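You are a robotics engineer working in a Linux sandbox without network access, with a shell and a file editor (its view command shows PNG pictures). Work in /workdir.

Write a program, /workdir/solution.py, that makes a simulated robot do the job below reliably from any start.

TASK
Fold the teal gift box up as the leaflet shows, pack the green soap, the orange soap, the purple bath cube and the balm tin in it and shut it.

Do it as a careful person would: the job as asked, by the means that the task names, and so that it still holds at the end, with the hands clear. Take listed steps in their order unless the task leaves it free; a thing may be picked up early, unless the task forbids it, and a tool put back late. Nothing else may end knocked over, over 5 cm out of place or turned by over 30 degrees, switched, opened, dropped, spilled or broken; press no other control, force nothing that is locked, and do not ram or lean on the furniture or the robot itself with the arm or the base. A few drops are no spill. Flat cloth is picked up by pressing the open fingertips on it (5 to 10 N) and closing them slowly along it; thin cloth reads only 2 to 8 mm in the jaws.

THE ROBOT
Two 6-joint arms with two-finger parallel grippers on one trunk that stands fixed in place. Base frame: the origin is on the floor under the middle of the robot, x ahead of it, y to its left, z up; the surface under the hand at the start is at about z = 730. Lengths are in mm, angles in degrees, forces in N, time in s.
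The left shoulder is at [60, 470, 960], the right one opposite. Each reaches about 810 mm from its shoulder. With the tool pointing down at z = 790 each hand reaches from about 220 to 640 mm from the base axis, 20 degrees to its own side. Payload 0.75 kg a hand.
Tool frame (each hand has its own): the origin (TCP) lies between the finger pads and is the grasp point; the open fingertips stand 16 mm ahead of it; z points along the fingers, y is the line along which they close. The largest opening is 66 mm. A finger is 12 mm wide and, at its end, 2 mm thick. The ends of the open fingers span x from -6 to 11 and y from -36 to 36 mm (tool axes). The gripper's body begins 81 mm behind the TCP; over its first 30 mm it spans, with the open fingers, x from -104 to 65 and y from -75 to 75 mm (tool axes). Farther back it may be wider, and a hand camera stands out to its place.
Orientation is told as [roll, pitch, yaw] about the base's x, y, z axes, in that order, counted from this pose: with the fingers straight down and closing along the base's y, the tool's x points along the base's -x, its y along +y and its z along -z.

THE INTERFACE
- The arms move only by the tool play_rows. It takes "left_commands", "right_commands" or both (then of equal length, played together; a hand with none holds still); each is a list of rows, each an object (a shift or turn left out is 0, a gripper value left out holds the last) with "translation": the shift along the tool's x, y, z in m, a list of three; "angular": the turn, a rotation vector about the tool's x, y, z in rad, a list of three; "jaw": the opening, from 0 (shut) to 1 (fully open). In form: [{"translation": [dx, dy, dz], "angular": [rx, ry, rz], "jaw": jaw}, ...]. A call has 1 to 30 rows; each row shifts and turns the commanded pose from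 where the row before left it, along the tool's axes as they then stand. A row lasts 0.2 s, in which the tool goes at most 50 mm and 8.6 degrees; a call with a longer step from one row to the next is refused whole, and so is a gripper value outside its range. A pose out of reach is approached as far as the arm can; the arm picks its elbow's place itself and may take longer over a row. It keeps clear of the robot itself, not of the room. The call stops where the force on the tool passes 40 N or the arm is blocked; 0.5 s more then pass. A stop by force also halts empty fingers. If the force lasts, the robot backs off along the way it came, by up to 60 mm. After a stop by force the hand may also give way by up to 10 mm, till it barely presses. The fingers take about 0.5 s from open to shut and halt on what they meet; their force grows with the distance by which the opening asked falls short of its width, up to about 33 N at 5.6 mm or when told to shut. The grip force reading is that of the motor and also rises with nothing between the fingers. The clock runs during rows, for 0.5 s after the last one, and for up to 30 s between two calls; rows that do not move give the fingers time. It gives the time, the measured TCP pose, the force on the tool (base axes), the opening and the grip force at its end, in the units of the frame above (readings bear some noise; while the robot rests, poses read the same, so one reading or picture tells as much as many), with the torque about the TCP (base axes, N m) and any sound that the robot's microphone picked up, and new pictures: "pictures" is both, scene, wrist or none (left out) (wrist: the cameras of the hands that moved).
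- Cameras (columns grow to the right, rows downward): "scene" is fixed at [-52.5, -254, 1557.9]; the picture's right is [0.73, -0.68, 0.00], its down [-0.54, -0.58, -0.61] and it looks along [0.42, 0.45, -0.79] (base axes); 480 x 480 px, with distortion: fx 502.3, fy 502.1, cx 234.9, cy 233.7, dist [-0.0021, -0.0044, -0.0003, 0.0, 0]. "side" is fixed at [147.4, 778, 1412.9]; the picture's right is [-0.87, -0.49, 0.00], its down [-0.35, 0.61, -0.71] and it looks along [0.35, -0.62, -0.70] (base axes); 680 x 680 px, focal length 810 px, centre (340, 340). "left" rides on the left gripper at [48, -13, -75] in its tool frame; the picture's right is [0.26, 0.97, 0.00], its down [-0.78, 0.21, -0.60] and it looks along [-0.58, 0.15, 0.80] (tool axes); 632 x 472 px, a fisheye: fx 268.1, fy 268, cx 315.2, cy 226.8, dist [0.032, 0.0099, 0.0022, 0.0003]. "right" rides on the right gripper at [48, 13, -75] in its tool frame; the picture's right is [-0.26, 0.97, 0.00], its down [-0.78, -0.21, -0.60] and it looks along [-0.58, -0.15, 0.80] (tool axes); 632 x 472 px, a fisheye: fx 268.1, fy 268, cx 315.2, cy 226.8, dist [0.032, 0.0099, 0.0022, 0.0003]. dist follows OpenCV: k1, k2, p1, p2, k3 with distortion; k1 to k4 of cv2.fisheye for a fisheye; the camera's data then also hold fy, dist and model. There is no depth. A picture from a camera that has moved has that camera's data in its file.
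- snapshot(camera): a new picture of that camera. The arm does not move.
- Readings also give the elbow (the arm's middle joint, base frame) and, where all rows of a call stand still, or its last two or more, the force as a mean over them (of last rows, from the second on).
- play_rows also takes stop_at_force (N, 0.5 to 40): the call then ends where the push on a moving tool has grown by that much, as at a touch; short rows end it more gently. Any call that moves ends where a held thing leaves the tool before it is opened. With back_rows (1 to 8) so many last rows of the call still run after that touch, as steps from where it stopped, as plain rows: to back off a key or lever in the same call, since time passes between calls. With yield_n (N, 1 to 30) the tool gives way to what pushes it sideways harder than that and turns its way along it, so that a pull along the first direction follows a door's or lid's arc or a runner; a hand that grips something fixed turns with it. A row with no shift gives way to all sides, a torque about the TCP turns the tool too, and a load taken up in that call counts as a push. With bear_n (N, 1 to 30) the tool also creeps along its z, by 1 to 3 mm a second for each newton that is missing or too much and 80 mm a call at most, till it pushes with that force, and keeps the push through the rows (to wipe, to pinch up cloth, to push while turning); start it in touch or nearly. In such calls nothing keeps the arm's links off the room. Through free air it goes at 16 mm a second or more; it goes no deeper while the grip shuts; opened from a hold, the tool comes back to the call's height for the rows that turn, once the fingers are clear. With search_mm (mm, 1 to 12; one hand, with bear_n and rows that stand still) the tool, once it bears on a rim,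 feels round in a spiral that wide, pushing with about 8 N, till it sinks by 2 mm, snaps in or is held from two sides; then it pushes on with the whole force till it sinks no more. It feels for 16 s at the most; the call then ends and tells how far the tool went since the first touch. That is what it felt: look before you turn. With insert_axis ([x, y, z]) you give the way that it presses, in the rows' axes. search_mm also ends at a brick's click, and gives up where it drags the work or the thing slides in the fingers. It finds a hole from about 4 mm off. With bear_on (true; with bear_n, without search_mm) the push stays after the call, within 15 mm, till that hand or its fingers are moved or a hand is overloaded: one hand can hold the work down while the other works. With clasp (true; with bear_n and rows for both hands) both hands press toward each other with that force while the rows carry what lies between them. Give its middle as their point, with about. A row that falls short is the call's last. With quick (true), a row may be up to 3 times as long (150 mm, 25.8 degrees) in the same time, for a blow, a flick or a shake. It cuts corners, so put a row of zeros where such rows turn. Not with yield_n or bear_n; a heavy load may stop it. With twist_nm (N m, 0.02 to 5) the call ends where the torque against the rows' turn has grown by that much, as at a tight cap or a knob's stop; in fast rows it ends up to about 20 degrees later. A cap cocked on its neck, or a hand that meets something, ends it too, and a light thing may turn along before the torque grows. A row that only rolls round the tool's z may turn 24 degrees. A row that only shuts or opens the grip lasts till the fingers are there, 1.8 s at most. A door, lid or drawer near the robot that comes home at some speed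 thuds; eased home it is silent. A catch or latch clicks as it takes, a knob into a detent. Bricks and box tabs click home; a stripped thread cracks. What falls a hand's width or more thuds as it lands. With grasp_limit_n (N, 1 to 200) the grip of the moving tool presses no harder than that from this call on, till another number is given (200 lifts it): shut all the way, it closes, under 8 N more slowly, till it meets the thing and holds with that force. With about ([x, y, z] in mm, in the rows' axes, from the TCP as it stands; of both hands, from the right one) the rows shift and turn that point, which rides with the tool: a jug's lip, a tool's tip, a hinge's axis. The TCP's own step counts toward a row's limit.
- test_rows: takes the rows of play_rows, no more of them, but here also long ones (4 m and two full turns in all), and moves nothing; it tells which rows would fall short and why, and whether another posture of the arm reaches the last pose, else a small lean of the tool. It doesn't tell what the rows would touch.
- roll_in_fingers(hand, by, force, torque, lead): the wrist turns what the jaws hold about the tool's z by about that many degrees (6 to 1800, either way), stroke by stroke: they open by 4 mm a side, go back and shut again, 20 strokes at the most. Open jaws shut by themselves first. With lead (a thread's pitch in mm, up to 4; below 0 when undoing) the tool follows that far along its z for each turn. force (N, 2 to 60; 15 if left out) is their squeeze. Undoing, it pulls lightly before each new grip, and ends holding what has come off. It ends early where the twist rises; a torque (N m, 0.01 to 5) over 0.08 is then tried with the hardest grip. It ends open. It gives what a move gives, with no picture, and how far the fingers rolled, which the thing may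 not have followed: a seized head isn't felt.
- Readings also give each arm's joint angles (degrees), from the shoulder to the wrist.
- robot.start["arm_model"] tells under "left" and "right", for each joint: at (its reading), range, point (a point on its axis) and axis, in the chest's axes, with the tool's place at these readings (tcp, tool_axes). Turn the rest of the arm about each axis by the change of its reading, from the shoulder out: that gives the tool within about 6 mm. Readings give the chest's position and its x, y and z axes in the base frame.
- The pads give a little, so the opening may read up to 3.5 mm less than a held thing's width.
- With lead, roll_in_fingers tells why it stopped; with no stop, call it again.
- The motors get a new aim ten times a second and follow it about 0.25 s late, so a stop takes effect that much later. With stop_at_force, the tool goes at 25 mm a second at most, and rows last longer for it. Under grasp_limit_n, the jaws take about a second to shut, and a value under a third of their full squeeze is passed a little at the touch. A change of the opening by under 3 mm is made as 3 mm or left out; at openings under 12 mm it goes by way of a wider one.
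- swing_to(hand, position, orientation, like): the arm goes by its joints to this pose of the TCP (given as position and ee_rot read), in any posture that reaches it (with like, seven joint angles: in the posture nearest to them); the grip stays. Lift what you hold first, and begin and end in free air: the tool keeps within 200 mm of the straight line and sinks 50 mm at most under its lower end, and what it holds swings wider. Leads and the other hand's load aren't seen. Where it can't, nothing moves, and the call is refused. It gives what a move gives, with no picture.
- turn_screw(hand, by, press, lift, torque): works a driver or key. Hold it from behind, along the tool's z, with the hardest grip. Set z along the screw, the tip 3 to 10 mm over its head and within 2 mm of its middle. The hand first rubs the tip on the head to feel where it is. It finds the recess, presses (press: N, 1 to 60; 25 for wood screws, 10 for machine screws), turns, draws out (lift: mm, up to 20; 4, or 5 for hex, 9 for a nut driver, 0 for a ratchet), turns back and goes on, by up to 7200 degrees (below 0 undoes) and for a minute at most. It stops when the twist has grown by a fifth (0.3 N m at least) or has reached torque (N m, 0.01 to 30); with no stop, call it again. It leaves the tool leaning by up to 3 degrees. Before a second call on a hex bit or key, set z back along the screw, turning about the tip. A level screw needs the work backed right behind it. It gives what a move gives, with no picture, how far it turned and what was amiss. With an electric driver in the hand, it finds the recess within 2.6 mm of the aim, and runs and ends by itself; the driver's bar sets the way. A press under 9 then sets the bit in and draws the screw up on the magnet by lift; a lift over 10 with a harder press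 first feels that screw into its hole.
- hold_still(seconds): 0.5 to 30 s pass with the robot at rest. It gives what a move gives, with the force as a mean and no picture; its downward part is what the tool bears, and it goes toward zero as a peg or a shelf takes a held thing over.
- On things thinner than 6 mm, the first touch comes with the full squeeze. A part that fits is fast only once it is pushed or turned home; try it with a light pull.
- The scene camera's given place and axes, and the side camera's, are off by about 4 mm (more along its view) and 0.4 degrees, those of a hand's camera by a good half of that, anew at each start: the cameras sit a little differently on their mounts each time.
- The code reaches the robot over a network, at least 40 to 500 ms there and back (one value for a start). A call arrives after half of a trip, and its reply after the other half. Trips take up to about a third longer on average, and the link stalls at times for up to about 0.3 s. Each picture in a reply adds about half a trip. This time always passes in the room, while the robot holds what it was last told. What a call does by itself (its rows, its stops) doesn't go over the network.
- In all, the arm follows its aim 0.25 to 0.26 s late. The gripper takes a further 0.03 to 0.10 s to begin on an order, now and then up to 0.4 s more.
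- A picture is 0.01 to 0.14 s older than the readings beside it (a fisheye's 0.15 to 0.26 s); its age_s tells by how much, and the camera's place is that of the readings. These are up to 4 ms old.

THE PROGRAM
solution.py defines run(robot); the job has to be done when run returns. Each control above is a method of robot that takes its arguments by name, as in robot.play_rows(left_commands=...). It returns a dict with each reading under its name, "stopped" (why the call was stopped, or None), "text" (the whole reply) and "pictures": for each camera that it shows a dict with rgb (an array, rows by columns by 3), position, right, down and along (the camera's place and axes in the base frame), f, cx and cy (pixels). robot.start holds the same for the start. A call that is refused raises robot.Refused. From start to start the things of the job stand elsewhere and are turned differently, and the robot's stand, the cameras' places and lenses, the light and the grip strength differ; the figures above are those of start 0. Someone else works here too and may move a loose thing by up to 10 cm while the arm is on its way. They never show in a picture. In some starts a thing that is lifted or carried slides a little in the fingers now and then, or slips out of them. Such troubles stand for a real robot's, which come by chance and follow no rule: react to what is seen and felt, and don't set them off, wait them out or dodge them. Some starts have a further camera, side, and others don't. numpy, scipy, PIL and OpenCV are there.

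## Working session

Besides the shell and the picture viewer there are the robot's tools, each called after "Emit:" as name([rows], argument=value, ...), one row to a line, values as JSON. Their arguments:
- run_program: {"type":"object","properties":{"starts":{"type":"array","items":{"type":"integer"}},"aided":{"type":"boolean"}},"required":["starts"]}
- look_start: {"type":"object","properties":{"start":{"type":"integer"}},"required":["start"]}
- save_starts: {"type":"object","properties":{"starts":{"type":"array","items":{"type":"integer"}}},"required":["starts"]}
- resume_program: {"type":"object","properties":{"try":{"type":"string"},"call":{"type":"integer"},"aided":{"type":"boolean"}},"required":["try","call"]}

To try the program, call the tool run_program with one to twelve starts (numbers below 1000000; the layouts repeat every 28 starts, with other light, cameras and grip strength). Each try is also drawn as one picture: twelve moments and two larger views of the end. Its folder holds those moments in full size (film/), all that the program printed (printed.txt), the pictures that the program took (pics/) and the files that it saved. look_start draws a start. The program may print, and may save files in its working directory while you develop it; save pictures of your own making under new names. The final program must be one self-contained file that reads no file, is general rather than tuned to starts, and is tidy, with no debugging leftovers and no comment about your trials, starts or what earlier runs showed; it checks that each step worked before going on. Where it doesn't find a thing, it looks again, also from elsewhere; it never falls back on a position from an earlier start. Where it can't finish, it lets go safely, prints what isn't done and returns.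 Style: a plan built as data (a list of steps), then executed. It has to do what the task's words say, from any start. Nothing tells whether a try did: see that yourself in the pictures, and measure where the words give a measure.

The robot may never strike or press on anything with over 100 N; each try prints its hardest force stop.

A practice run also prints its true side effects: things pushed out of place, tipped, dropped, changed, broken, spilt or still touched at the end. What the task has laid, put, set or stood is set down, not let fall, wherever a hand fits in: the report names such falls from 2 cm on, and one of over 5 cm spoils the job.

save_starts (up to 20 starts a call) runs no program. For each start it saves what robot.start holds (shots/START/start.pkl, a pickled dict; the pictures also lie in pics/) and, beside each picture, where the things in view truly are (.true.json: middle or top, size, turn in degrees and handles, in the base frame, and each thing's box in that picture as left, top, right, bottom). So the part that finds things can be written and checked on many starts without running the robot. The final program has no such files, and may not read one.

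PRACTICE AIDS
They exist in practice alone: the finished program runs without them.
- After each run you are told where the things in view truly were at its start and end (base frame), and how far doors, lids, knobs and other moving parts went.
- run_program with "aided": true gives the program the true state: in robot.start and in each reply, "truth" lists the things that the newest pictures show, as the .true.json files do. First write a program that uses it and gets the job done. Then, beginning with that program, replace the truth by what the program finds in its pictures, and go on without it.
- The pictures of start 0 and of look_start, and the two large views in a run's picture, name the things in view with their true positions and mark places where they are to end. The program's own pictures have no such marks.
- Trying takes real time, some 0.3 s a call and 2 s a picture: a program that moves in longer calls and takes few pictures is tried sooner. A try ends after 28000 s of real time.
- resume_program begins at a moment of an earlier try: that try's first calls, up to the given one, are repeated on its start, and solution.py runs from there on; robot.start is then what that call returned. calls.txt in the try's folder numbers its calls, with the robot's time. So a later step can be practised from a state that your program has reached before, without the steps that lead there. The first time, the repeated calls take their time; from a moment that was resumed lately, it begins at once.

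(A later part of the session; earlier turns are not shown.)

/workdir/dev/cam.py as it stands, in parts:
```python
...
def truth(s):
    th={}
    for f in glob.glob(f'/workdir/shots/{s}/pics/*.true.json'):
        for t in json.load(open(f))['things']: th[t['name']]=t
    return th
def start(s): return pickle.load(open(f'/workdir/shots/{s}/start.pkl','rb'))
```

```bash
cd /workdir; cat dev/skills0.py dev/skills1.py
```

```text
from lib import *
L='left'
LENGTH={n:max(apply(inverse(CREASE[INDEX[n]]),(x,y,0))[1] for x,y in PANELS[n][3]) for n in NAMES}
LENGTH['inner wall']=53.1
def over(s,y,z,tilt=0,flip=0,pitch=0): return shift(s,y,z)@turn(X,tilt)@turn(Y,pitch)@turn(Z,180*flip)@DOWN
def inner_at(s,y,z,w,tilt=0,flip=0,pitch=0): return shift(s,y,z)@turn(X,tilt)@shift(0,w/2,0)@turn(Y,pitch)@turn(Z,180*flip)@DOWN
def pick_flip(g,h,F,poses):
    best=[]
    for flip in(0,1):
        qs=g.postures(h,[F@p for p in poses(flip)])
        if qs is not None: best.append((np.abs(qs[0]-g.arms[h].aim).sum()+np.abs(qs[0][5])*.5,flip))
    if not best: raise Failed('no flip')
    return min(best)[1]
def refresh(g,h,panels,F=None,tag="released"):
    panels=NAMES
    w=g.world; w.loosen(6,2); g.call('snapshot',camera='side')
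    for p in panels:
        if p in g.fresh: w.expect(p,g.fresh[p],.2)
    g.look(h); g.say(tag,h,F,None)
def lever(g,panel,roll,s=0,length=None,press=22,squeeze=7,back=8,flip=None,h=L,trace=False,top=None):
    w=g.world; th=w.angle(panel)+(w.angle("wall top")*1.1 if panel=="inner wall" else 0); Ln=length or LENGTH[panel]; crease=lambda:w.crease(panel) if panel!="inner wall" else w.box()@CREASE[INDEX[panel]]
    ye=Ln*np.cos(np.radians(th)); ze=Ln*np.sin(np.radians(th)); flat=ze<2
    tilt=-1.5 if flat else min(2.5,-1.5+(ze-2)*.6)
    touch=ye+back-.095*ze; op=min(OPEN,touch+(4.5 if flat else 7))
    if flip is None: flip=pick_flip(g,h,crease(),lambda f:[inner_at(s,-back,0,op,a,f) for a in(0,roll/2,roll)])
    sg=1 if flip else -1
    g.travel(h,crease()@inner_at(s,-back,(top or ze)+20,op,tilt,flip),jaw=op); g.look(h)
    ok=g.settle(h,lambda:crease()@inner_at(s,-back,6,op,tilt,flip),within=1.3)
    F=crease()
    if trace or not ok: g.say(f'{panel} above {ok} flip{flip}',h,F,None)
    P=inner_at(s,-back,.75,op,tilt,flip); pu=dict(push=(0,0,-14 if flat else -press),finger=0 if flat else sg*op/2)
    g.move(h,F@P,step=2,hold=1,**pu)
    g.stay(h,jaw=touch-4,hold=0,grasp_limit_n=18 if flat else 10,**pu)
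    g.say('squeezed',h,F,'side' if trace else None)
    c=vec(0,-back+(op-g.arms[h].width)/2,.75)
    for a0,a1 in((0,roll/4),(roll/4,roll/2),(roll/2,roll)) if trace else ((0,roll),):
        ok=g.follow(h,[F@turn(X,a,c)@P for a in steps(a0,a1,4)],push=(0,0,-press),finger=sg*touch/2,jaw=touch-20,grasp_limit_n=squeeze); g.say(f'rolled {a1}',h,F)
        if not ok: break
    Q=inverse(F)@g.goal(h)
    g.follow(h,[F@turn(X,-8,c)@Q,F@turn(X,-16,c)@Q]*1,jaw=OPEN,grasp_limit_n=200); Q=inverse(F)@g.goal(h)
    g.move(h,F@shift(0,-5,ze+40)@Q); refresh(g,h,[panel],F)
def polar(r,a): return r*vec(0,np.cos(np.radians(a)),np.sin(np.radians(a)))
def outer_at(s,p,w,tilt=0,flip=0): return shift(s,p[1],p[2])@turn(X,tilt)@shift(0,-w/2,0)@turn(Z,180*flip)@DOWN
def flatten(g,panel,to,s=0,flip=None,h=L,trace=False,hand_over=132):
    w=g.world; th=w.angle(panel); Ln=LENGTH[panel]
    ye=Ln*np.cos(np.radians(th)); ze=Ln*np.sin(np.radians(th)); z0=max(3,ze-22)
    yi=z0/np.tan(np.radians(th)); lo,hi=min(yi,ye)-7,max(yi,ye)+7; op=max(hi-lo,24); mid=(lo+hi)/2
    depth=ze-z0; tilt=hand_over-90+2
    if flip is None: flip=pick_flip(g,h,w.crease(panel),lambda f:[turn(X,a)@over(s,0,35,0,f) for a in(0,tilt/2,tilt)])
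    sg=1 if flip else -1
    g.travel(h,w.crease(panel)@over(s,mid,ze+25,0,flip),jaw=op); g.look(h)
    ok=g.settle(h,lambda:w.crease(panel)@over(s,mid,z0,0,flip),within=2)
    F=w.crease(panel); path=[];jaws=[]
    for a in steps(th,85,6):
        e=polar(Ln,a); gap=depth/np.tan(np.radians(a))
        path.append(F@over(s,e[1]-gap/2,e[2]-depth,0,flip)); jaws.append(max(0,gap-3))
    g.follow(h,[F@over(s,(ye+yi)/2,z0,0,flip)],jaw=max(0,ye-yi-3),hold=1,grasp_limit_n=200)
    rho=Ln-depth-1; P=over(s,0,rho,0,flip)
    g.follow(h,path+[F@P]*2,jaw=jaws+[0,0])
    if trace: g.say('pinched',h,F)
    g.follow(h,[F@turn(X,a)@P for a in steps(0,tilt,5)],push=(0,0,-4))
    if trace: g.say('bent',h,F)
    def at(a): return polar(rho,a)+polar(1,a-90)
    gap=Ln-rho+9
    g.follow(h,[F@outer_at(s,at(hand_over),x,tilt,flip) for x in(6,12,18)],jaw=[12,18,18],push=(0,0,-5),finger=-sg*9)
    if trace: g.say('opened',h,F)
    k=7; ws=np.linspace(18,gap,k)
    g.follow(h,[F@outer_at(s,at(a),x,t,flip) for a,x,t in zip(np.linspace(hand_over,150,k),ws,np.linspace(tilt,0,k+1)[1:])],jaw=list(ws),push=(0,0,-6),finger=-sg*gap/2)
    if trace: g.say('upright',h,F)
    g.follow(h,[F@outer_at(s,at(a),gap,0,flip) for a in steps(150,to,5)],push=(0,0,-7),finger=-sg*gap/2,hold=2); g.say('flat',h,F)
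    g.follow(h,[F@outer_at(s,at(a),gap,0,flip) for a in steps(to,125,10)]+[F@outer_at(s,at(115)+Y*k*8,gap+k*8,0,flip) for k in(1,2,3)],jaw=[gap]*len(steps(to,125,10))+[gap+k*8 for k in(1,2,3)])
    g.move(h,shift(z=50)@g.goal(h),jaw=OPEN); refresh(g,h,[panel],F)
def drag(g,at,yaw,move,spin,press=12,h=L):
    w=g.world; P=shift(*at,0)@turn(Z,yaw)@DOWN
    g.travel(h,w.box()@shift(z=25)@P,jaw=OPEN); g.look(h); B=w.box(); T=B@shift(z=.75)@P
    g.move(h,T,step=6,push=(0,0,-press),hold=1)
    B1=displaced(B,(*move,0),(0,0,spin)); g.follow(h,[b@shift(z=.75)@P for b in line(B,B1,12,3)],push=(0,0,-press),hold=1)
    M=g.tip(h)@inverse(T)@B; g.move(h,shift(z=50)@g.goal(h)); w.x[:3]=M[0,3],M[1,3],np.degrees(np.arctan2(M[1,0],M[0,0])); x=w.x[:3].copy()
    w.loosen(12,8); n=g.look(h); print('drag',at,'wanted',B1[:2,3],np.degrees(np.arctan2(B1[1,0],B1[0,0])).round(1),'hand',x,'seen',w.x[:3],n,g.angles())
def begin(g):
    g.place_from_truth(); w=g.world
    b=g.arms['right']; q=b.q.copy(); q[0]-=25; g.play('right',g.sweep('right',b.q,q))
    for p,yaw,t in(((0,40,170),90,0),((-30,0,120),0,15),((30,100,120),-90,-15)):
        g.travel(L,w.box()@shift(*p)@turn(Z,yaw)@turn(X,t)@DOWN); g.look(L)
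from skills0 import *
R='right'
def tool(x,y,z,yaw=0,lx=0,ly=0): return shift(x,y,z)@turn((-ly,lx,0))@turn(Z,yaw)@DOWN
def recalibrate(g):
    g.world=w=World(g.world.chains); g.call('snapshot',camera='side'); g.place_from_truth()
    for n in NAMES[1:]: w.expect(n,g.true.get(n,0),.2)
    for p in(tool(0,0,170,90),tool(-30,0,130,0,0,-15),tool(10,40,130,-90,0,15)):
        g.travel(L,w.box()@p,height=TABLE+130); g.look(L)
def slide(g,to,at=(0,0),press=7,h=L):
    w=g.world
    for k in range(3):
        move=vec(*to,0)-w.box()[:3,3]*(1,1,0)
        if norm(move)<8: return
        P=tool(*at,.75,90); g.travel(h,w.box()@shift(z=70)@P,jaw=0,height=TABLE+100); T=w.box()@P
        g.move(h,shift(z=8)@T); g.move(h,T,step=4,push=(0,0,-press),hold=1); T0=g.tip(h)
        g.move(h,shift(*move*(1+4/norm(move)))@T,step=12,push=(0,0,-press),hold=1); d=g.tip(h)[:2,3]-T0[:2,3]
        g.move(h,shift(z=12)@g.goal(h)); g.move(h,shift(z=130)@g.goal(h),jaw=OPEN); w.x[:2]+=d; w.loosen(6,3); g.look(h); print('slide',to,w.x[:3],g.angles())
def hold(g,h,P,press=15,above=30,height=TABLE+100):
    w=g.world; g.travel(h,w.box()@shift(z=above)@P,jaw=OPEN,height=height); g.look(h); g.stay(h,jaw=0,hold=0)
    g.move(h,w.box()@shift(z=8)@P,jaw=0,hold=1); g.move(h,w.box()@P,step=4,push=(0,0,-press),hold=2); g.say('hold',h,None,None)
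def let_go(g,h,up=90):
    g.move(h,shift(z=4)@g.goal(h),step=2); g.move(h,shift(z=up)@g.goal(h))
def pause(g,t):
    while t>0: g.call('hold_still',seconds=min(30,t)); t-=30
def ear(g,panel,to=135,r=33,depth=20,trace=False,wait=0):
    w=g.world; sx=1 if panel.startswith('right') else -1; sy=1 if 'back' in panel else -1
    side=panel.split()[0]+' side'; th=w.angle(panel)
    def at(a,d=depth):
        S=w.panels()[INDEX[side]]; C=CREASE[INDEX[panel]]
        P=frame([(0,sx*sy,0),np.cross((-sx,0,0),(0,sx*sy,0)),(-sx,0,0)],(sx*(143.5-d),sy*(57.2+r),0))
        T=S@turn(C[:3,0],a,C[:3,3])@P; up=w.crease(side); U=turn(up[:3,0],84-w.angle(side),up[:3,3])@T
        if a==th: U[:3,3]=T[:3,3]
        return U
    g.travel(L,at(th,-25),jaw=26,height=TABLE+85); g.look(L); g.move(L,at(th,-5)); g.settle(L,lambda:at(th),within=2,looks=0)
    g.stay(L,jaw=0,hold=0); g.say('pinched',L,None,'side' if trace else None)
    for a0,a1 in((th,40),(40,90),(90,to)) if trace else ((th,to),):
        g.follow(L,[at(a) for a in steps(a0,a1,7)],hold=1); g.say(f'{panel} {a1}',L)
    pause(g,wait); rest=.55*to-2+(8 if wait else 0)
    g.follow(L,[at(a) for a in steps(to,rest,8)]); g.stay(L,jaw=22,hold=0); g.move(L,at(rest,-30)); g.say('let go',L)
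def bend_inner(g,alpha=42,psi=143,s=0):
    w=g.world; F=w.crease('front wall'); I=lambda:w.panels()[INDEX['inner wall']]
    E=apply(inverse(F)@I(),(0,-171.5,0)); th=sum(w.angle(p) for p in('front wall','wall top','inner wall'))
    ye,ze=E[1:]; z0=max(3,ze-22); yi=ye-(ze-z0)/np.tan(np.radians(th)); lo,hi=yi-7,ye+7; op=hi-lo; mid=(lo+hi)/2; depth=ze-z0
    flip=pick_flip(g,L,F,lambda f:[over(s,50,40,a,f) for a in(0,25,50)])
    g.travel(L,F@over(s,mid,ze+25,0,flip),jaw=op); g.look(L)
    g.settle(L,lambda:w.crease('front wall')@over(s,mid,z0,0,flip),within=2); F=w.crease('front wall'); path=[];jaws=[]
    def point(p,r):
        a=np.interp(p,(th,90,psi),(w.angle('front wall'),alpha*.55,alpha)); return polar(53.9,a)+polar(4.9,(a+p)/2)+polar(r,p)
    for a in steps(th,85,6):
        e=point(a,53); gap=depth/np.tan(np.radians(a)); path.append(F@over(s,e[1]-gap/2,e[2]-depth,0,flip)); jaws.append(max(0,gap-3))
    g.follow(L,[F@over(s,(ye+yi)/2,z0,0,flip)],jaw=max(0,ye-yi-3),hold=1,grasp_limit_n=200)
    P=lambda p:F@over(s,*point(p,52-depth)[1:],p-90,flip)
    g.follow(L,path+[P(90)]*2,jaw=jaws+[0,0]); g.say('pinched',L,F)
    g.follow(L,[P(p) for p in steps(90,psi,5)],push=(0,0,-2)); g.say('bent',L,F)
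    g.follow(L,[P(p) for p in steps(psi,90,8)]); g.stay(L,jaw=40,hold=1); g.move(L,shift(z=70)@g.goal(L),jaw=OPEN)
    refresh(g,L,['front wall','wall top','inner wall'],F)
def front(g,s,u,z,roll,lx=0,wd=0): return g.world.box()@tool(s,u-59.6,z,0,lx,-roll)@shift(0,wd/2,0)
def lift_front(g,s=-25,to=62,lx=2):
    w=g.world
    def at(a,psi,rho=33):
        p=polar(53.9,a)+polar(4.9,a+3)+polar(rho,psi); return front(g,s,-p[1],p[2],90-psi,lx)
    g.travel(R,at(0,55,90),jaw=64,height=TABLE+100); g.look(R); g.move(R,at(0,55,55)); g.settle(R,lambda:at(0,55),within=2.5,looks=0)
    g.stay(R,jaw=0,hold=0); g.say('pinched',R)
    g.follow(R,[at(a,55+a*.12) for a in steps(0,to,7)],push=(0,0,3),hold=1); pause(g,4); g.say('lifted',R)
    g.follow(R,[at(a,55+a*.12) for a in steps(to,30,8)]); g.stay(R,jaw=30,hold=0); g.move(R,at(30,58.6,80),jaw=OPEN); g.look(R); g.say('let go',R)
def roll_front(g,s=-25,roll=36,lx=2):
    w=g.world; a0=w.angle('front wall'); Fy=w.box()[:3,1]
    at=lambda u,z,wd=0,r=roll,l=lx:front(g,s,u,z,r,l,wd)
    apex=lambda a:(-54*np.cos(np.radians(a)),54*np.sin(np.radians(a)))
    u0,z0=apex(a0); z0=max(z0-8,12)
    g.move(R,at(u0-50,95),jaw=0); g.settle(R,lambda:at(u0-42,z0),within=2.5,looks=0); g.say('before',R)
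    path=[at(apex(a)[0]-3,max(z0,apex(a)[1]-10)) for a in steps(a0,88,8)]
    g.follow(R,line(g.goal(R),path[0],8)+path[1:4],push=1.5*Fy); g.say('half',R)
    g.follow(R,path[4:],push=3*Fy); g.say('up',R)
    ws=[0,0,8,16,24,32]
    g.follow(R,[at(u,43,x) for u,x in zip((-10,-17,-17,-17,-17,-17),ws)],jaw=ws,push=2*Fy); g.say('opened',R)
    g.follow(R,[at(u,43,32) for u in(-13,-9,-5,-1)],push=4*Fy); g.say('over',R)
    g.follow(R,[at(-1,z,32) for z in(39,35,31)],push=3*Fy-2*Z); g.say('down1',R)
    g.follow(R,[at(-1,z,x) for z,x in((28,28),(24,24),(21,24))],jaw=[28,24,24],push=1*Fy-3*Z); g.say('down2',R)
    g.save('h')
def finish_front(g,s=-25,roll=36,lx=2,pull=75):
    w=g.world; B=w.box(); let_go(g,L,100); g.say('left gone',R)
    at=lambda u,z,wd=0,r=roll,l=lx:front(g,s,u,z,r,l,wd)
    g.follow(R,[at(-1-pull*k,21,24) for k in steps(0,1,.15)],push=-2*Z); g.say('pulled',R)
    w.x[:2]-=pull*B[:2,1]
    g.follow(R,[at(-1,21,24-6*k,roll*(1-k),lx-30*k) for k in steps(0,1,.14)],jaw=list(24-6*steps(0,1,.14)),push=-2*Z); g.say('upright',R)
    g.follow(R,[at(-1,21,x,0,lx-30) for x in(12,7,7)],jaw=[12,0,0],hold=1); g.say('closed',R)
```

```bash
cd /workdir; cat dev/skills2.py dev/skills3.py dev/hull.py dev/mock.py dev/sheet.py dev/pr.sh dev/cam.py solution.py
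```

```text
from skills1 import *
def rolled(g,s,roll,lx):
    def N(u,z,w=0,r=roll,l=lx): return front(g,s,u-w*np.cos(np.radians(r)),z-w*np.sin(np.radians(r)),r,l,w)
    def O(u,z,w=0,r=roll,l=lx): return front(g,s,u,z,r,l,w)
    return N,O
def curl(g,psi=145,s=0,depth=22):
    w=g.world; F=w.crease('front wall'); a=w.angle("front wall"); a0=a; th=sum(w.angle(p) for p in('front wall','wall top','inner wall'))
    def point(p,r): a=np.interp(p,(105,psi-10),(a0,2)); return polar(53.9,a)+polar(4.9,a+8)+polar(r,p)
    P=lambda p,d=depth:w.crease('front wall')@over(s,*point(p,53-d)[1:],max(p,70)-90,flip)
    flip=pick_flip(g,L,F,lambda f:[over(s,50,40,t,f) for t in(-20,0,25,55)])
    g.travel(L,P(th,-20),jaw=44,height=TABLE+120); g.look(L); g.settle(L,lambda:P(th),within=2,looks=0)
    g.stay(L,jaw=0,hold=0); g.say('pinched',L,F)
    g.follow(L,[P(p) for p in steps(th,psi,5)],push=(0,0,-1),hold=1); pause(g,5); g.say("bent",L,F)
    g.follow(L,[P(p) for p in steps(psi,110,6)]); g.stay(L,jaw=22,hold=0); g.move(L,P(110,-25)); g.move(L,shift(z=30)@P(100,-30),jaw=OPEN)
    refresh(g,L,['front wall','wall top','inner wall'],F)
def roll_front(g,s=-25,roll=44,lx=4,wd=50,up=77):
    w=g.world; Fy=w.box()[:3,1]; N,O=rolled(g,s,roll,lx); a0=w.angle('front wall'); rad=np.radians
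    apex=lambda a:(-58*np.cos(rad(a)),58*np.sin(rad(a)))
    u0,z0=apex(a0); z0=max(z0-12,8)
    g.travel(R,N(-110,70),jaw=OPEN,height=TABLE+110); g.look(R); g.stay(R,jaw=0,hold=0)
    g.move(R,N(-100,25)); g.settle(R,lambda:N(u0-22,z0),within=2,looks=0); g.say('before',R)
    A=steps(a0,up-5,4); ws=[float(np.clip((a-38)*1.6,0,wd)) for a in A]; ws=[x if x>12 else 0 for x in ws]
    g.move(R,N(u0-4,z0),step=6)
    g.follow(R,[N(apex(a)[0]-1,max(z0,apex(a)[1]-10),x) for a,x in zip(A,ws)],jaw=ws,push=Fy); g.say('pushed',R)
    g.follow(R,[N(u,z,wd) for u,z in((-19,52),(-19,60),(-19,68),(-14,75),(-6,80),(3,83))],jaw=wd,hold=1); g.say('apex',R)
    uo=lambda z,a:-z/np.tan(rad(a))-.75
    g.move(R,O(uo(46,up),46,wd),step=5,push=Fy,hold=1); g.say('over',R)
    def pose(phi):
        a=np.interp(phi,(-60,-10),(86,up)); rho=np.interp(phi,(-70,-30,0,30),(31,32,35,42)); r=np.interp(phi,(-70,-30,0),(20,34,roll)); l=np.interp(phi,(-70,0),(-20,lx))
        un,zn=vec(*apex(a))+(rho*np.cos(rad(phi))-2*np.sin(rad(phi)),rho*np.sin(rad(phi))+2*np.cos(rad(phi)))
        zo=25
        for _ in range(4): x=(un-uo(zo,a))/np.cos(rad(r)); zo=zn-x*np.sin(rad(r))
        return O(uo(zo,a),zo,x,r,l),x
    for p0,p1 in((30,5),(5,-20),(-20,-45),(-45,-68)):
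        P,ws=zip(*[pose(p) for p in steps(p0,p1,5)]); g.follow(R,P,jaw=list(ws),push=-2*Z,hold=1); g.say(f'down{p1}',R)
    g.save('h')
def park(g,h=R): g.travel(h,tool(330,-170,900,0) if h==R else tool(330,380,900,0),jaw=OPEN,height=TABLE+130)
def bend(g,panel,to=147,s=0,flip=None,h=L,wait=5,depth=21):
    w=g.world; th=w.angle(panel); Ln=LENGTH[panel]
    ye=Ln*np.cos(np.radians(th)); ze=Ln*np.sin(np.radians(th)); z0=max(3,ze-depth)
    yi=z0/np.tan(np.radians(th)); lo,hi=min(yi,ye)-7,max(yi,ye)+7; op=max(hi-lo,24); mid=(lo+hi)/2
    depth=ze-z0; tilt=to-90
    if flip is None: flip=pick_flip(g,h,w.crease(panel),lambda f:[turn(X,a)@over(s,0,35,0,f) for a in(0,tilt/2,tilt)])
    g.travel(h,w.crease(panel)@over(s,mid,ze+25,0,flip),jaw=op); g.look(h)
    ok=g.settle(h,lambda:w.crease(panel)@over(s,mid,z0,0,flip),within=2)
    F=w.crease(panel); path=[];jaws=[]
    for a in steps(th,85,6):
        e=polar(Ln,a); gap=depth/np.tan(np.radians(a))
        path.append(F@over(s,e[1]-gap/2,e[2]-depth,0,flip)); jaws.append(max(0,gap-3))
    g.follow(h,[F@over(s,(ye+yi)/2,z0,0,flip)],jaw=max(0,ye-yi-3),hold=1,grasp_limit_n=200)
    P=over(s,0,Ln-depth,0,flip)
    g.follow(h,path+[F@P]*2,jaw=jaws+[0,0])
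    g.follow(h,[F@turn(X,a)@P for a in steps(0,tilt,5)],push=(0,0,-2),hold=1); pause(g,wait); g.say('bent',h,F)
    g.follow(h,[F@turn(X,a)@P for a in steps(tilt,3,8)]); g.stay(h,jaw=24,hold=0)
    g.move(h,shift(z=70)@g.goal(h),jaw=OPEN); refresh(g,h,[panel],F)
def lock_front(g,s=-25,pull=65):
    w=g.world; N,O=rolled(g,s,20,-20)
    g.stay(R,jaw=0,hold=2); let_go(g,L,120); g.say('left gone',R)
    B=w.box(); T=g.goal(R); g.move(R,shift(*(-pull*B[:3,1]))@T,step=8,push=-2*Z,hold=1); w.x[:2]-=pull*B[:2,1]; g.say('pulled',R)
    for r in(12,3):
        g.move(R,O(-.75,24,6,r,-20),swing=3,push=-3*Z,hold=2); g.say(f'roll {r}',R)
    pause(g,3); g.say('held',R); g.save('i')
from hull import *
sin=lambda a:np.sin(np.radians(a)); cos=lambda a:np.cos(np.radians(a))
def click(g):
    w=g.world
    g.stay(R,jaw=12,hold=1); g.move(R,turn(w.box()[:3,1],-11,g.goal(R)[:3,3])@g.goal(R),swing=3); g.stay(R,jaw=0,hold=4,grasp_limit_n=5,push=-1*Z); g.say('eased',R)
    P=tool(72,-56,54,90,8,18)@shift(0,-34,0); w.loosen(4,2)
    g.travel(L,w.box()@shift(10,30,40)@P,jaw=OPEN,height=TABLE+150); g.look(L); print(w.x[:3]); g.settle(L,lambda:w.box()@shift(z=12)@P,within=1.3,looks=0); g.say('above')
    for f in(8,14,20,25):
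        g.move(L,w.box()@P,push=-f*Z,finger=34,hold=4); heard=g.reply.get('heard'); g.say(f'press {f}')
        if heard: break
    g.stay(R,jaw=24,hold=1,grasp_limit_n=200)
    g.move(L,shift(z=5)@g.tip(L),step=3); g.move(L,shift(0,40,50)@g.goal(L)); g.move(R,shift(0,-10,70)@g.goal(R)); g.say('away',R)
def fold(g,panel,A,s=0,press=13,h=L,wait=5,trace=True,rmax=50):
    pitch=13 if panel.startswith('right') else 0
    w=g.world; th=w.angle(panel); Ln=LENGTH[panel]; crease=lambda:w.crease(panel)
    ye=Ln*cos(min(th,90)); ze=Ln*sin(th); flat=ze<2
    D=min(OPEN-ye-(4.5 if flat else 6),10 if flat else 44 if A>165 else 30); op=D+ye+(4.5 if flat else 6)
    tilt=-1.5 if flat else min(2.5,-1.5+(ze-2)*.6)
    rs=np.arange(15,rmax+.1,1.); roll=rs[np.abs(90+rs+np.degrees(np.arcsin(np.minimum(1,D*cos(rs)/Ln)))-A).argmin()]
    e=max(ze-op*sin(tilt),1); slides=(e+D*sin(roll))/Ln>.72
    if not slides or A<120: roll=rmax
    flip=pick_flip(g,h,crease(),lambda f:[inner_at(s,-D,0,op,a,f,pitch) for a in(0,roll/2,roll)]); sg=1 if flip else -1
    g.travel(h,crease()@inner_at(s,-D,ze+25,op,tilt,flip,pitch),jaw=op,height=TABLE+70); g.look(h)
    ok=g.settle(h,lambda:crease()@inner_at(s,-D,6,op,tilt,flip,pitch),within=1.3); F=crease()
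    P=lambda wd,r:F@inner_at(s,-D,.75,wd,r,flip,pitch)
    pu=dict(push=(0,0,-14 if flat else -press),finger=0 if flat else sg*op/2)
    g.move(h,P(op,tilt),step=2,hold=1,**pu)
    gap=lambda r:max(np.sqrt(max(Ln**2-(e+D*sin(r))**2,0))+D*cos(r),D/cos(roll)+5)
    if flat: g.stay(h,jaw=ye+D-4,hold=0,grasp_limit_n=18,**pu); g.say('squeezed',h,F,None)
    rs=[tilt]+list(steps(tilt,roll,4)); ws=[gap(r) for r in rs]
    g.follow(h,[P(x,r) for x,r in zip(ws,rs)],jaw=[x-(12 if ze<15 else 3) for x in ws],push=(0,0,-15 if flat else -press),finger=sg*ws[-1]/2,grasp_limit_n=8); g.say(f'rolled {roll} D{D:.0f} want w{ws[-1]:.0f}',h,F)
    x=ws[-1]
    if slides and A>120:
        a=90+roll+np.degrees(np.arcsin(min(1,D*cos(roll)/Ln))); end=D*sin(180-a)/sin(180-a+roll)+1.5; ws=list(steps(x,end,4)); x=end
        g.follow(h,[P(x,roll) for x in ws],jaw=ws[:-1]+[0],push=(0,0,-12),finger=sg*end/2,grasp_limit_n=20,hold=2); g.say(f'closed want a{a:.0f} w{end:.0f}',h,F); pause(g,wait)
    ws=list(steps(x,OPEN,14))
    g.follow(h,[F@shift(z=z)@inner_at(s,-D,.75,x,roll,flip,pitch) for z in(2,4)]+[F@shift(z=5)@inner_at(s,-D,.75,x,roll-10*k/len(ws),flip,pitch) for k,x in enumerate(ws,1)],jaw=[None,None]+ws,grasp_limit_n=200)
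    g.release(h,OPEN)
    g.move(h,F@inner_at(s,-D-5,Ln+20,OPEN,roll/2,flip,pitch)); refresh(g,h,[panel],F); g.save(f'c{g.calls}')

def raise_back(g,to=89,sx=1):
    w=g.world; a0=w.angle('back wall')
    P=lambda a,out=0:w.box()@turn(X,a,vec(0,59.6,0))@tool(sx*87.3,183,30,90,0,42+a/9)@shift(z=-out)
    g.travel(L,P(a0,50),jaw=40,height=TABLE+110); g.look(L); g.settle(L,lambda:P(a0,22),within=2,looks=0); g.move(L,P(a0),step=8,hold=1)
    g.stay(L,jaw=0,hold=3,grasp_limit_n=12); g.say('pinched')
    for b0,b1 in((a0,35),(35,to)): g.follow(L,[P(a) for a in steps(b0,b1,5)],hold=1); g.say(f'back {b1}')
    pause(g,4); rest=.57*to-2
    g.follow(L,[P(a) for a in steps(to,rest,6)]); g.stay(L,jaw=26,hold=1,grasp_limit_n=200); g.release(L,26); g.move(L,P(rest,55)); g.say('let go')
def behind(g,ab,r=85,off=2,ly=None,s=0):
    p=vec(s,59.6,0)+polar(53.9,min(ab,90))+polar(r,ab)+polar(off,ab-90)
    return g.world.box()@tool(*p,90,0,np.interp(ab,(45,90,135,180),(55,48,30,8)) if ly is None else ly)

def straddle(g,th,dirn,wd,s=48,G=45,yaw=0,off=.75):
    """rear finger's inner tip corner on the lid, G from its end"""
    p=vec(s,59.6,53.9)+polar(111.7-G,90+th)+polar(off,th)
    return shift(*p)@turn(X,th+dirn-90)@shift(0,-wd/2,0)@turn(Z,yaw)@DOWN
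def span(phi,G=45,r=27):
    x,y=G+r*cos(phi)+.75*sin(phi),r*sin(phi)-.75*cos(phi)+.75; return np.degrees(np.arctan2(y,x)),np.hypot(x,y)
def shut(g,s=48,yaw=0,PHI=112):
    w=g.world; a=w.angle('back wall'); B=w.box()
    def push(ab,r,off):
        p=vec(s,59.6,0)+polar(53.9,min(ab,90))+polar(r,ab)+polar(off,ab-90)
        return B@tool(*p,yaw,0,np.interp(ab,(45,90,140),(50,50,44)))
    g.travel(L,shift(0,35,0)@push(a,105,25),jaw=0,height=TABLE+220); g.move(L,push(a,105,25)); g.say('behind')
    g.follow(L,[push(x,np.interp(x,(50,80,140),(105,90,67)),np.interp(x,(40,90,140),(14,3,1))) for x in [a]+list(steps(a,140,5))],hold=1); g.say('140')
    S=lambda th,d,x:B@straddle(g,th,d,x,s,yaw=yaw)
    ws=[14,28,42,56,66]; g.follow(L,[S(50,-4,x) for x in ws],jaw=ws,hold=1); g.say('open')
    D=[(d,66) for d in(2,8,14)]+[span(p) for p in steps(50,PHI,8)]
    g.follow(L,[S(50,d,x) for d,x in D],jaw=[x for d,x in D],hold=1); g.say('folded')
    d,x=D[-1]
    for t0,t1 in((50,62),(62,71)): g.follow(L,[S(t,d,x) for t in steps(t0,t1,3)],hold=1); g.say(f'in {t1}')
    g.follow(L,[S(71,d-6,x+10)]+[S(71,e,x+12) for e in steps(d-6,-4,6)],jaw=x+12,hold=1); g.say('rolled back'); x+=12
    g.move(R,shift(z=6)@g.goal(R),step=3); g.move(R,shift(0,-40,40)@g.goal(R)); g.say('holder gone')
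    g.follow(L,[S(t,-4,x) for t in steps(71,91,4)],hold=2); g.say('shut')
    g.move(L,shift(z=5)@g.goal(L),step=2); g.move(L,shift(0,60,90)@g.goal(L)); g.say('away'); pause(g,20); g.say('later')
from skills2 import *
def parts(hand,w):
    sy=-1 if hand=='left' else 1
    B=dict(rail=((-36,28),(-77,77),(92,128)),block=((-124,-36),(-25,25),(110,160)),stalk=((20,63),(sy*13-16,sy*13+16),(82,112)),body=((-33,33),(-33,33),(128,240)))
    for s in(1,-1):
        for h0,h1 in((0,6),(6,14),(14,24),(24,36),(36,50),(50,66),(66,92)):
            h=min((h0+h1)/2,66); B[f'f{s}_{h0}']=((-4.8-.35*h,4.8+.21*h),tuple(sorted((s*w/2,s*(w/2+2.7+.4*h)))),(h0,h1))
    return B
def cloud(hand,w,fingers=True):
    P=[];N=[]
    for n,b in parts(hand,w).items():
        if n[0]=='f' and not fingers: continue
        g=np.stack(np.meshgrid(*[np.linspace(a,c,int((c-a)/6)+2) for a,c in b],indexing='ij'),-1); m=np.ones(g.shape[:3],bool); m[1:-1,1:-1,1:-1]=0
        P.append(g[m]*(1,1,-1)); N+=[n]*m.sum()
    return np.vstack(P),np.array(N)
def hands(TL,wl,TR,wr):
    P,N=cloud('left',wl); P=apply(inverse(TR)@TL,P)*(1,1,-1); best=(1e9,)
    for n,b in parts('right',wr).items():
        b=np.array(b,float); d=np.maximum(b[:,0]-P,P-b[:,1]); d=norm(np.maximum(d,0))+np.minimum(d.max(1),0); best=min(best,(round(d.min()),str(N[d.argmin()]),n))
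    return best
def angles_of(**k): 
    inv={v:n for n,v in SHORT.items()}; a=np.zeros(14)
    for s,v in k.items(): a[INDEX[inv[s]]-1]=v
    return a
def card(hand,T,w,angles,skip=(),hmin=14):
    P,N=cloud(hand,w); k=-P[:,2]>=hmin; P=apply(T,P[k]); N=N[k]; res=[(round(P[:,2].min()),str(N[P[:,2].argmin()]),'table')]
    for i,M in enumerate(placed_panels(np.eye(4),angles)):
        if SHORT[NAMES[i]] in skip: continue
        Q=apply(inverse(M),P); o=np.maximum((Q[:,:2]@BOUNDS[i,:,:2].T+BOUNDS[i,:,2]).max(1),0); d=np.hypot(o,Q[:,2]); res.append((round(d.min()),str(N[d.argmin()]),SHORT[NAMES[i]]))
    return sorted(res)[:3]
"""kinematic stand-in for crash tests: python3 dev/mock.py START"""
import sys,os,runpy,json; sys.path.insert(0,'/workdir/dev')
import lib
from lib import *
from cam import start, truth
class Mock:
    class Refused(Exception): pass
    def __init__(s,n):
        s.start=start(n); s.start['truth']=list(truth(n).values()); s.t=0
        s.arm={h:Arm(h,s.start) for h in HANDS}; s.T={h:a.reading@inverse(TIP) for h,a in s.arm.items()}; s.q={h:a.q for h,a in s.arm.items()}; s.w={h:66. for h in HANDS}
    def reply(s):
        l={'stopped':None,'time':s.t,'text':'','pictures':{}}
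        for h in HANDS:
            T=s.T[h]; q=np.zeros(7); q[JOINTS]=s.q[h]
            l.update({h+'_position':T[:3,3],h+'_ee_rot':Rotation.from_matrix(T[:3,:3]@DOWN[:3,:3]).as_euler('xyz',degrees=True),h+'_joint angles':q,h+'_width':s.w[h],h+'_grip_force':0,h+'_torque':[0,0,0],h+'_contact_force':[0,0,0]})
        return l
    def play_rows(s,**k):
        for h in HANDS:
            rows=k.get(h+'_commands') or []; assert len(rows)<=30
            for r in rows:
                t=np.array(r.get('translation',(0,0,0)))*1000; a=np.degrees(r.get('angular',(0,0,0))); assert norm(t)<=50 and norm(a)<=8.6
                s.T[h]=s.T[h]@shift(*t)@turn(a); s.q[h],e=s.arm[h].chain.solve(s.T[h]@TIP,s.q[h]); s.t+=.2
                if 'jaw' in r: s.w[h]=r['jaw']*66
        s.t+=.6; return s.reply()
    def hold_still(s,seconds): return s.reply()
    def snapshot(s,camera):
        d=dict(s.start['pictures'][camera])
        if camera in HANDS:
            C=s.T[camera]@TIP@s.arm[camera].given_mount; d.update(position=C[:3,3],right=C[:3,0],down=C[:3,1],along=C[:3,2])
        return {'pictures':{camera:d}}
if __name__=='__main__':
    sys.argv[2:]=[os.path.abspath(x) for x in sys.argv[2:]]; os.makedirs('/tmp/mock',exist_ok=True); os.chdir('/tmp/mock')
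    time.sleep=lambda t:0; lib.World.observe=lambda *a,**k:100
    if len(sys.argv)>2:
        d=pickle.load(open(sys.argv[2],'rb')); m=Mock(int(sys.argv[1]))
        for h,a in d['arms'].items(): m.T[h]=a.command@inverse(TIP); m.q[h]=a.q
        m.start={**m.start,**m.reply(),'pictures':m.start['pictures']}
    else: m=Mock(int(sys.argv[1]))
    runpy.run_path('/workdir/solution.py')['run'](m)
import sys,glob,cv2,numpy as np,json
sys.path.insert(0,'/workdir/dev')
from cam import project
# sheet.py run cam first last [cols] [x y z half]
run=sorted(glob.glob(f'/workdir/runs/{sys.argv[1]}*'))[-1]; cams=sys.argv[2].split(','); a,b=int(sys.argv[3]),int(sys.argv[4]); cols=int(sys.argv[5]) if len(sys.argv)>5 else 4
W=1600//cols; out=[]
for f in sorted(glob.glob(run+'/pics/*.png')):
    n,c=f.split('/')[-1][:-4].split('_')
    if c not in cams or not a<=int(n)<=b: continue
    im=cv2.imread(f)
    if c in('left','right'): im=im[::-1,::-1][:,40:-40]
    elif len(sys.argv)>6:
        cd=json.load(open(f[:-4]+'.json')); P=np.array(sys.argv[6:9],float); u=project(cd,P); r=int(float(sys.argv[9])*cd['f']/np.linalg.norm(P-cd['position']))
        im=cv2.getRectSubPix(im,(2*r,int(1.6*r)),(float(u[0]),float(u[1])))
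    im=cv2.resize(im,(W,int(W*.8)),interpolation=cv2.INTER_CUBIC if im.shape[1]<W else cv2.INTER_AREA); cv2.putText(im,n,(4,18),0,.6,(0,0,255),2); out.append(im)
while len(out)%cols: out.append(out[0]*0)
cv2.imwrite('/tmp/m0.png',np.vstack([np.hstack(out[i:i+cols]) for i in range(0,len(out),cols)])); print(run,len(out))
#!/bin/bash
sed -E 's/\(?(rs|ls)=89\)? //g; s/\(?(rfe|lfe|fw|wt|iw)=(89|90)\)? //g; s/\(?(rbe|lbe)=8[4-9]\)? //g; s/; the commanded pose is now the measured one//; s/\(the readings are from after the stop\)//; s/  +/ /g; s/\[ /[/g' runs/$1*/printed.txt | cut -c1-230
import numpy as np, cv2, json, glob, pickle
def project(c,P):
    P=np.asarray(P,float)
    A=np.array([c['right'],c['down'],c['along']],float)
    q=(P-np.asarray(c['position'],float))@A.T
    x,y,z=q[...,0],q[...,1],q[...,2]
    d=c.get('dist'); fy=c.get('fy',c['f'])
    if c.get('model')=='fisheye':
        r=np.hypot(x,y)+1e-9; t=np.arctan2(r,z); t2=t*t
        k=t*(1+t2*(d[0]+t2*(d[1]+t2*(d[2]+t2*d[3]))))/r
        u,v=x*k,y*k
    else:
        u,v=x/z,y/z
        if d is not None:
            r2=u*u+v*v; k=1+r2*(d[0]+r2*(d[1]+r2*d[4]))
            u,v=u*k+2*d[2]*u*v+d[3]*(r2+2*u*u), v*k+d[2]*(r2+2*v*v)+2*d[3]*u*v
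    return np.stack([c['f']*u+c['cx'],fy*v+c['cy']],-1)
def truth(s):
    th={}
    for f in glob.glob(f'/workdir/shots/{s}/pics/*.true.json'):
        for t in json.load(open(f))['things']: th[t['name']]=t
    return th
def start(s): return pickle.load(open(f'/workdir/shots/{s}/start.pkl','rb'))
import sys; sys.path.insert(0,'/workdir/dev')
from skills3 import *
def run(robot):
    g=Dev(robot,state('039','c527')); w=g.world
    try:
        slide(g,(410,185),press=9)
        for p,A,r,goal in(('left lid wing',159,48,86.5),('lid flap',110,48,45)):
            for k in range(4):
                fold(g,p,A,rmax=r if w.angle(p)<35 else 36)
                if w.angle(p)>goal: break
        slide(g,(340,205),press=9); g.save('l')
        g.move(L,shift(0,120,0)@g.goal(L))
        hold(g,R,tool(-70,-56,54.5,167,3,-47),press=10)
        raise_back(g); w.expect('back wall',45,6); w.expect('lid',1,1); g.move(L,shift(-60,0,30)@g.goal(L),jaw=OPEN); g.look(L); a=w.angle('back wall'); print('bw',a); g.save('m')
        shut(g,s=58)
    finally: g.dump()
```

View /workdir/start0/pics/000_scene.png

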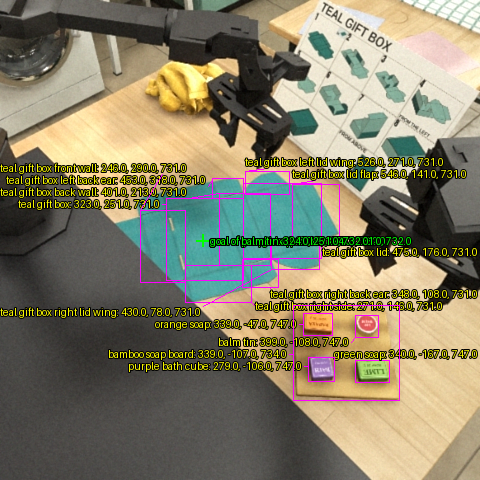

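View /workdir/start0/pics/000_side.png

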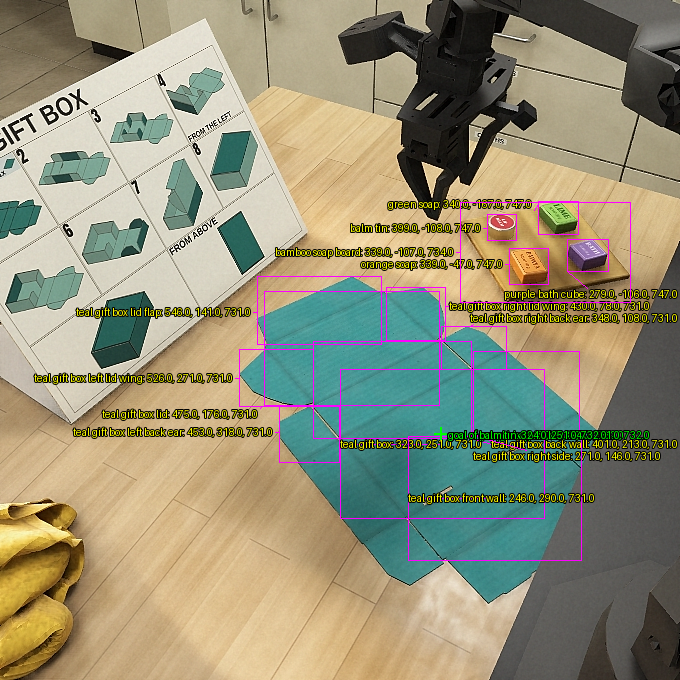

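```bash
cd /workdir; ls runs; ls runs/040*; ls runs/028*; for r in 016 018 020 022 024 026 028 033 034; do echo "== $r"; cat runs/$r*/solution.py 2>/dev/null | tail -n +3 | cut -c1-250; done
```

```text
003_start0
004_start0
005_start24
006_start24
007_start24
008_start24
009_start24
010_start24
011_start23
012_start19
013_start19
014_start19
015_start19
016_start19
017_start19
018_start19
019_start19
020_start19
021_start19
022_start19
023_start19
024_start19
025_start19
026_start19
027_start19
028_start19
029_start19
030_start19
031_start19
032_start19
033_start19
034_start19
035_start19
036_start19
037_start19
038_start19
039_start19
040_start19
calls.txt
film
film.png
log.pkl
pics
printed.txt
seen.pkl
solution.py
state_c557.pkl
state_c570.pkl
state_c588.pkl
state_c603.pkl
state_c619.pkl
state_l.pkl
state_m.pkl
calls.txt
film
film.png
log.pkl
pics
printed.txt
seen.pkl
solution.py
state_i.pkl
== 016
def run(robot):
    g=Dev(robot); w=g.world
    try:
        begin(g); g.save('a')
        for panel in('right side','left side'):
            for i in range(3):
                if w.angle(panel)<25: lever(g,panel,40,trace=panel=='right side')
            g.save(panel[0]+'1')
            if w.angle(panel)>=20: bend(g,panel,110,trace=True)
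            g.save(panel[0]+'2')
    finally: g.dump()
== 018
def run(robot):
    g=Dev(robot,state('016','a')); w=g.world
    try:
        drag(g,(0,0),90,(15,40),0)
        drag(g,(0,0),90,(0,0),-15)
        drag(g,(0,86),90,(0,0),15)
        drag(g,(118,0),0,(0,0),10,press=8)
        drag(g,(0,0),90,(420-w.x[0],255-w.x[1]),-w.x[2],press=6)
        g.save('b')
        for panel in('right side','left side'):
            for i in range(3):
                if w.angle(panel)<19: lever(g,panel,52 if w.angle(panel)<8 and panel[0]=='r' else 42,trace=i==0)
            g.save(panel[0]+'1')
            if w.angle(panel)>=17: flatten(g,panel,165,trace=True)
            g.save(panel[0]+'2')
    finally: g.dump()
== 020
def run(robot):
    g=Dev(robot,state('019','c')); w=g.world
    try:
        ear(g,'right back ear',trace=True); ear(g,'right front ear',trace=True); ear(g,'left back ear')
        g.travel(L,w.box()@tool(0,100,130,90),jaw=OPEN); let_go(g,R,40); hold(g,R,tool(74,-162,.75,0,-5,-33),height=TABLE+40)
        ear(g,'left front ear',trace=True)
        g.travel(L,w.box()@tool(0,60,150,-90),jaw=OPEN); refresh(g,L,[])
        let_go(g,R); g.travel(R,tool(330,-170,900,0),jaw=OPEN); g.save('d')
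        for i in range(3):
            if w.angle('inner wall')+w.angle('wall top')<19: lever(g,'inner wall',50,back=8.5)
        g.save('e')
        bend_inner(g); g.save('f')
    finally: g.dump()
== 022
def run(robot):
    g=Dev(robot,state('020','f')); w=g.world
    try:
        slide(g,(330,220))
        hold(g,L,tool(0,25,.75,90,0,26),press=22,above=75); g.save('g')
        roll_front(g)
    finally: g.dump()
== 024
def run(robot):
    g=Dev(robot,state('019','c')); w=g.world
    try:
        for t in(5,15,40,120):
            ear(g,'right back ear',135,wait=t); w.expect('right back ear',g.true['right back ear'],.2); print('waited',t)
        ear(g,'right front ear',152,wait=30); g.look(L)
        pause(g,60); g.say('later')
    finally: g.dump()
== 026
def run(robot):
    g=Dev(robot,state('025','e')); w=g.world
    try:
        g.stay(L,push=(0,0,-11),hold=3); g.say('eased')
        lift_front(g,to=55); let_go(g,L,130); park(g); g.save('f'); curl(g)
        hold(g,L,tool(0,25,.75,90,0,26),press=11,above=75); g.save('g')
        roll_front(g)
    finally: g.dump()
== 028
def run(robot):
    g=Dev(robot,state('027','h')); w=g.world
    try:
        lock_front(g)
        P=tool(45,-57.2,56,0,20,0)
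        g.travel(L,w.box()@shift(z=25)@P,jaw=0,height=TABLE+120); g.look(L); g.move(L,w.box()@shift(z=5)@P,hold=1); g.say('above')
        for f in(4,10,18):
            g.move(L,w.box()@P,push=-f*Z,hold=2); g.say(f'press {f}')
        let_go(g,L,60); g.stay(R,jaw=30,hold=2); g.say('open',R)
    finally: g.dump()
== 033
def run(robot):
    g=Dev(robot,state('028','i')); w=g.world
    try:
        T=g.goal(R); g.move(R,shift(z=-4)@T,push=-12*Z,hold=2); g.say('down',R)
        g.move(R,g.tip(R),push=-3*Z,hold=2); g.stay(R,jaw=12,hold=2,push=-3*Z); g.stay(R,jaw=6.5,hold=3,push=-3*Z); g.move(R,turn(w.box()[:3,1],-11,g.goal(R)[:3,3])@g.goal(R),swing=3,hold=1); g.say("eased",R)
        P=tool(72,-56,54,90,8,18)@shift(0,-34,0); w.x[:2]+=(-3,-5)
        g.travel(L,w.box()@shift(10,30,40)@P,jaw=OPEN,height=TABLE+150); g.look(L); print(w.x[:3]); g.settle(L,lambda:w.box()@shift(z=12)@P,within=1.3,looks=0); g.say('above')
        for f in(5,12,18,24):
            g.move(L,w.box()@P,push=-f*Z,finger=34,hold=4); print([k for k in g.reply if not k.startswith(('left','right'))][5:]); g.say(f'press {f}')
        g.stay(R,jaw=0,hold=3,grasp_limit_n=8,push=-3*Z); g.say('squeeze',R)
        g.stay(R,jaw=20,hold=2,grasp_limit_n=200); g.say('open',R)
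        g.move(L,shift(z=5)@g.tip(L),step=3,hold=1); g.move(L,shift(0,40,50)@g.goal(L));  g.say('left off',R)
        g.move(R,shift(-20,0,70)@g.goal(R)); g.say('away',R)
    finally: g.dump()
== 034
def run(robot):
    g=Dev(robot,state('028','i')); w=g.world
    try:
        click(g); park(g); g.travel(L,w.box()@tool(0,60,170,90),jaw=OPEN); refresh(g,L,[]); slide(g,(405,185)); g.save('j')
        for p,A in(('right lid wing',155),('left lid wing',155),('lid flap',175)):
            for k in range(4):
                fold(g,p,A)
                if w.angle(p)>80: break
        g.save('k')
    finally: g.dump()
```

```bash
cd /workdir; python3 - <<'E'
import sys; sys.path.insert(0,'dev')
from cam import *
for s in range(28):
    t=truth(s); b=t['teal gift box']; bo=[v for k,v in t.items() if 'board' in k][0]
    others=[(k,[int(x) for x in v['centre'][:2]],[int(x) for x in v.get('size',[])]) for k,v in t.items() if not k.startswith('teal') and 'soap' not in k and 'cube' not in k and 'balm' not in k and 'centre' in v]
    print(s,[int(x) for x in b['centre'][:2]],int(b['yaw']),'board',[int(x) for x in bo['centre'][:2]],int(bo['yaw']),'side' in start(s)['pictures'],others)
print(json.dumps(truth(0),indent=0)[:200])
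print(list(truth(0).keys()))
E
```

```text
0 [323, 251] -116 board [339, -107] 135 True []
1 [393, 296] -23 board [355, -81] 74 True []
2 [374, 193] 17 board [342, -120] 70 True []
3 [521, 242] -36 board [439, -95] 82 True []Traceback (most recent call last):
  File "<stdin>", line 4, in <module>
IndexError: list index out of range
```

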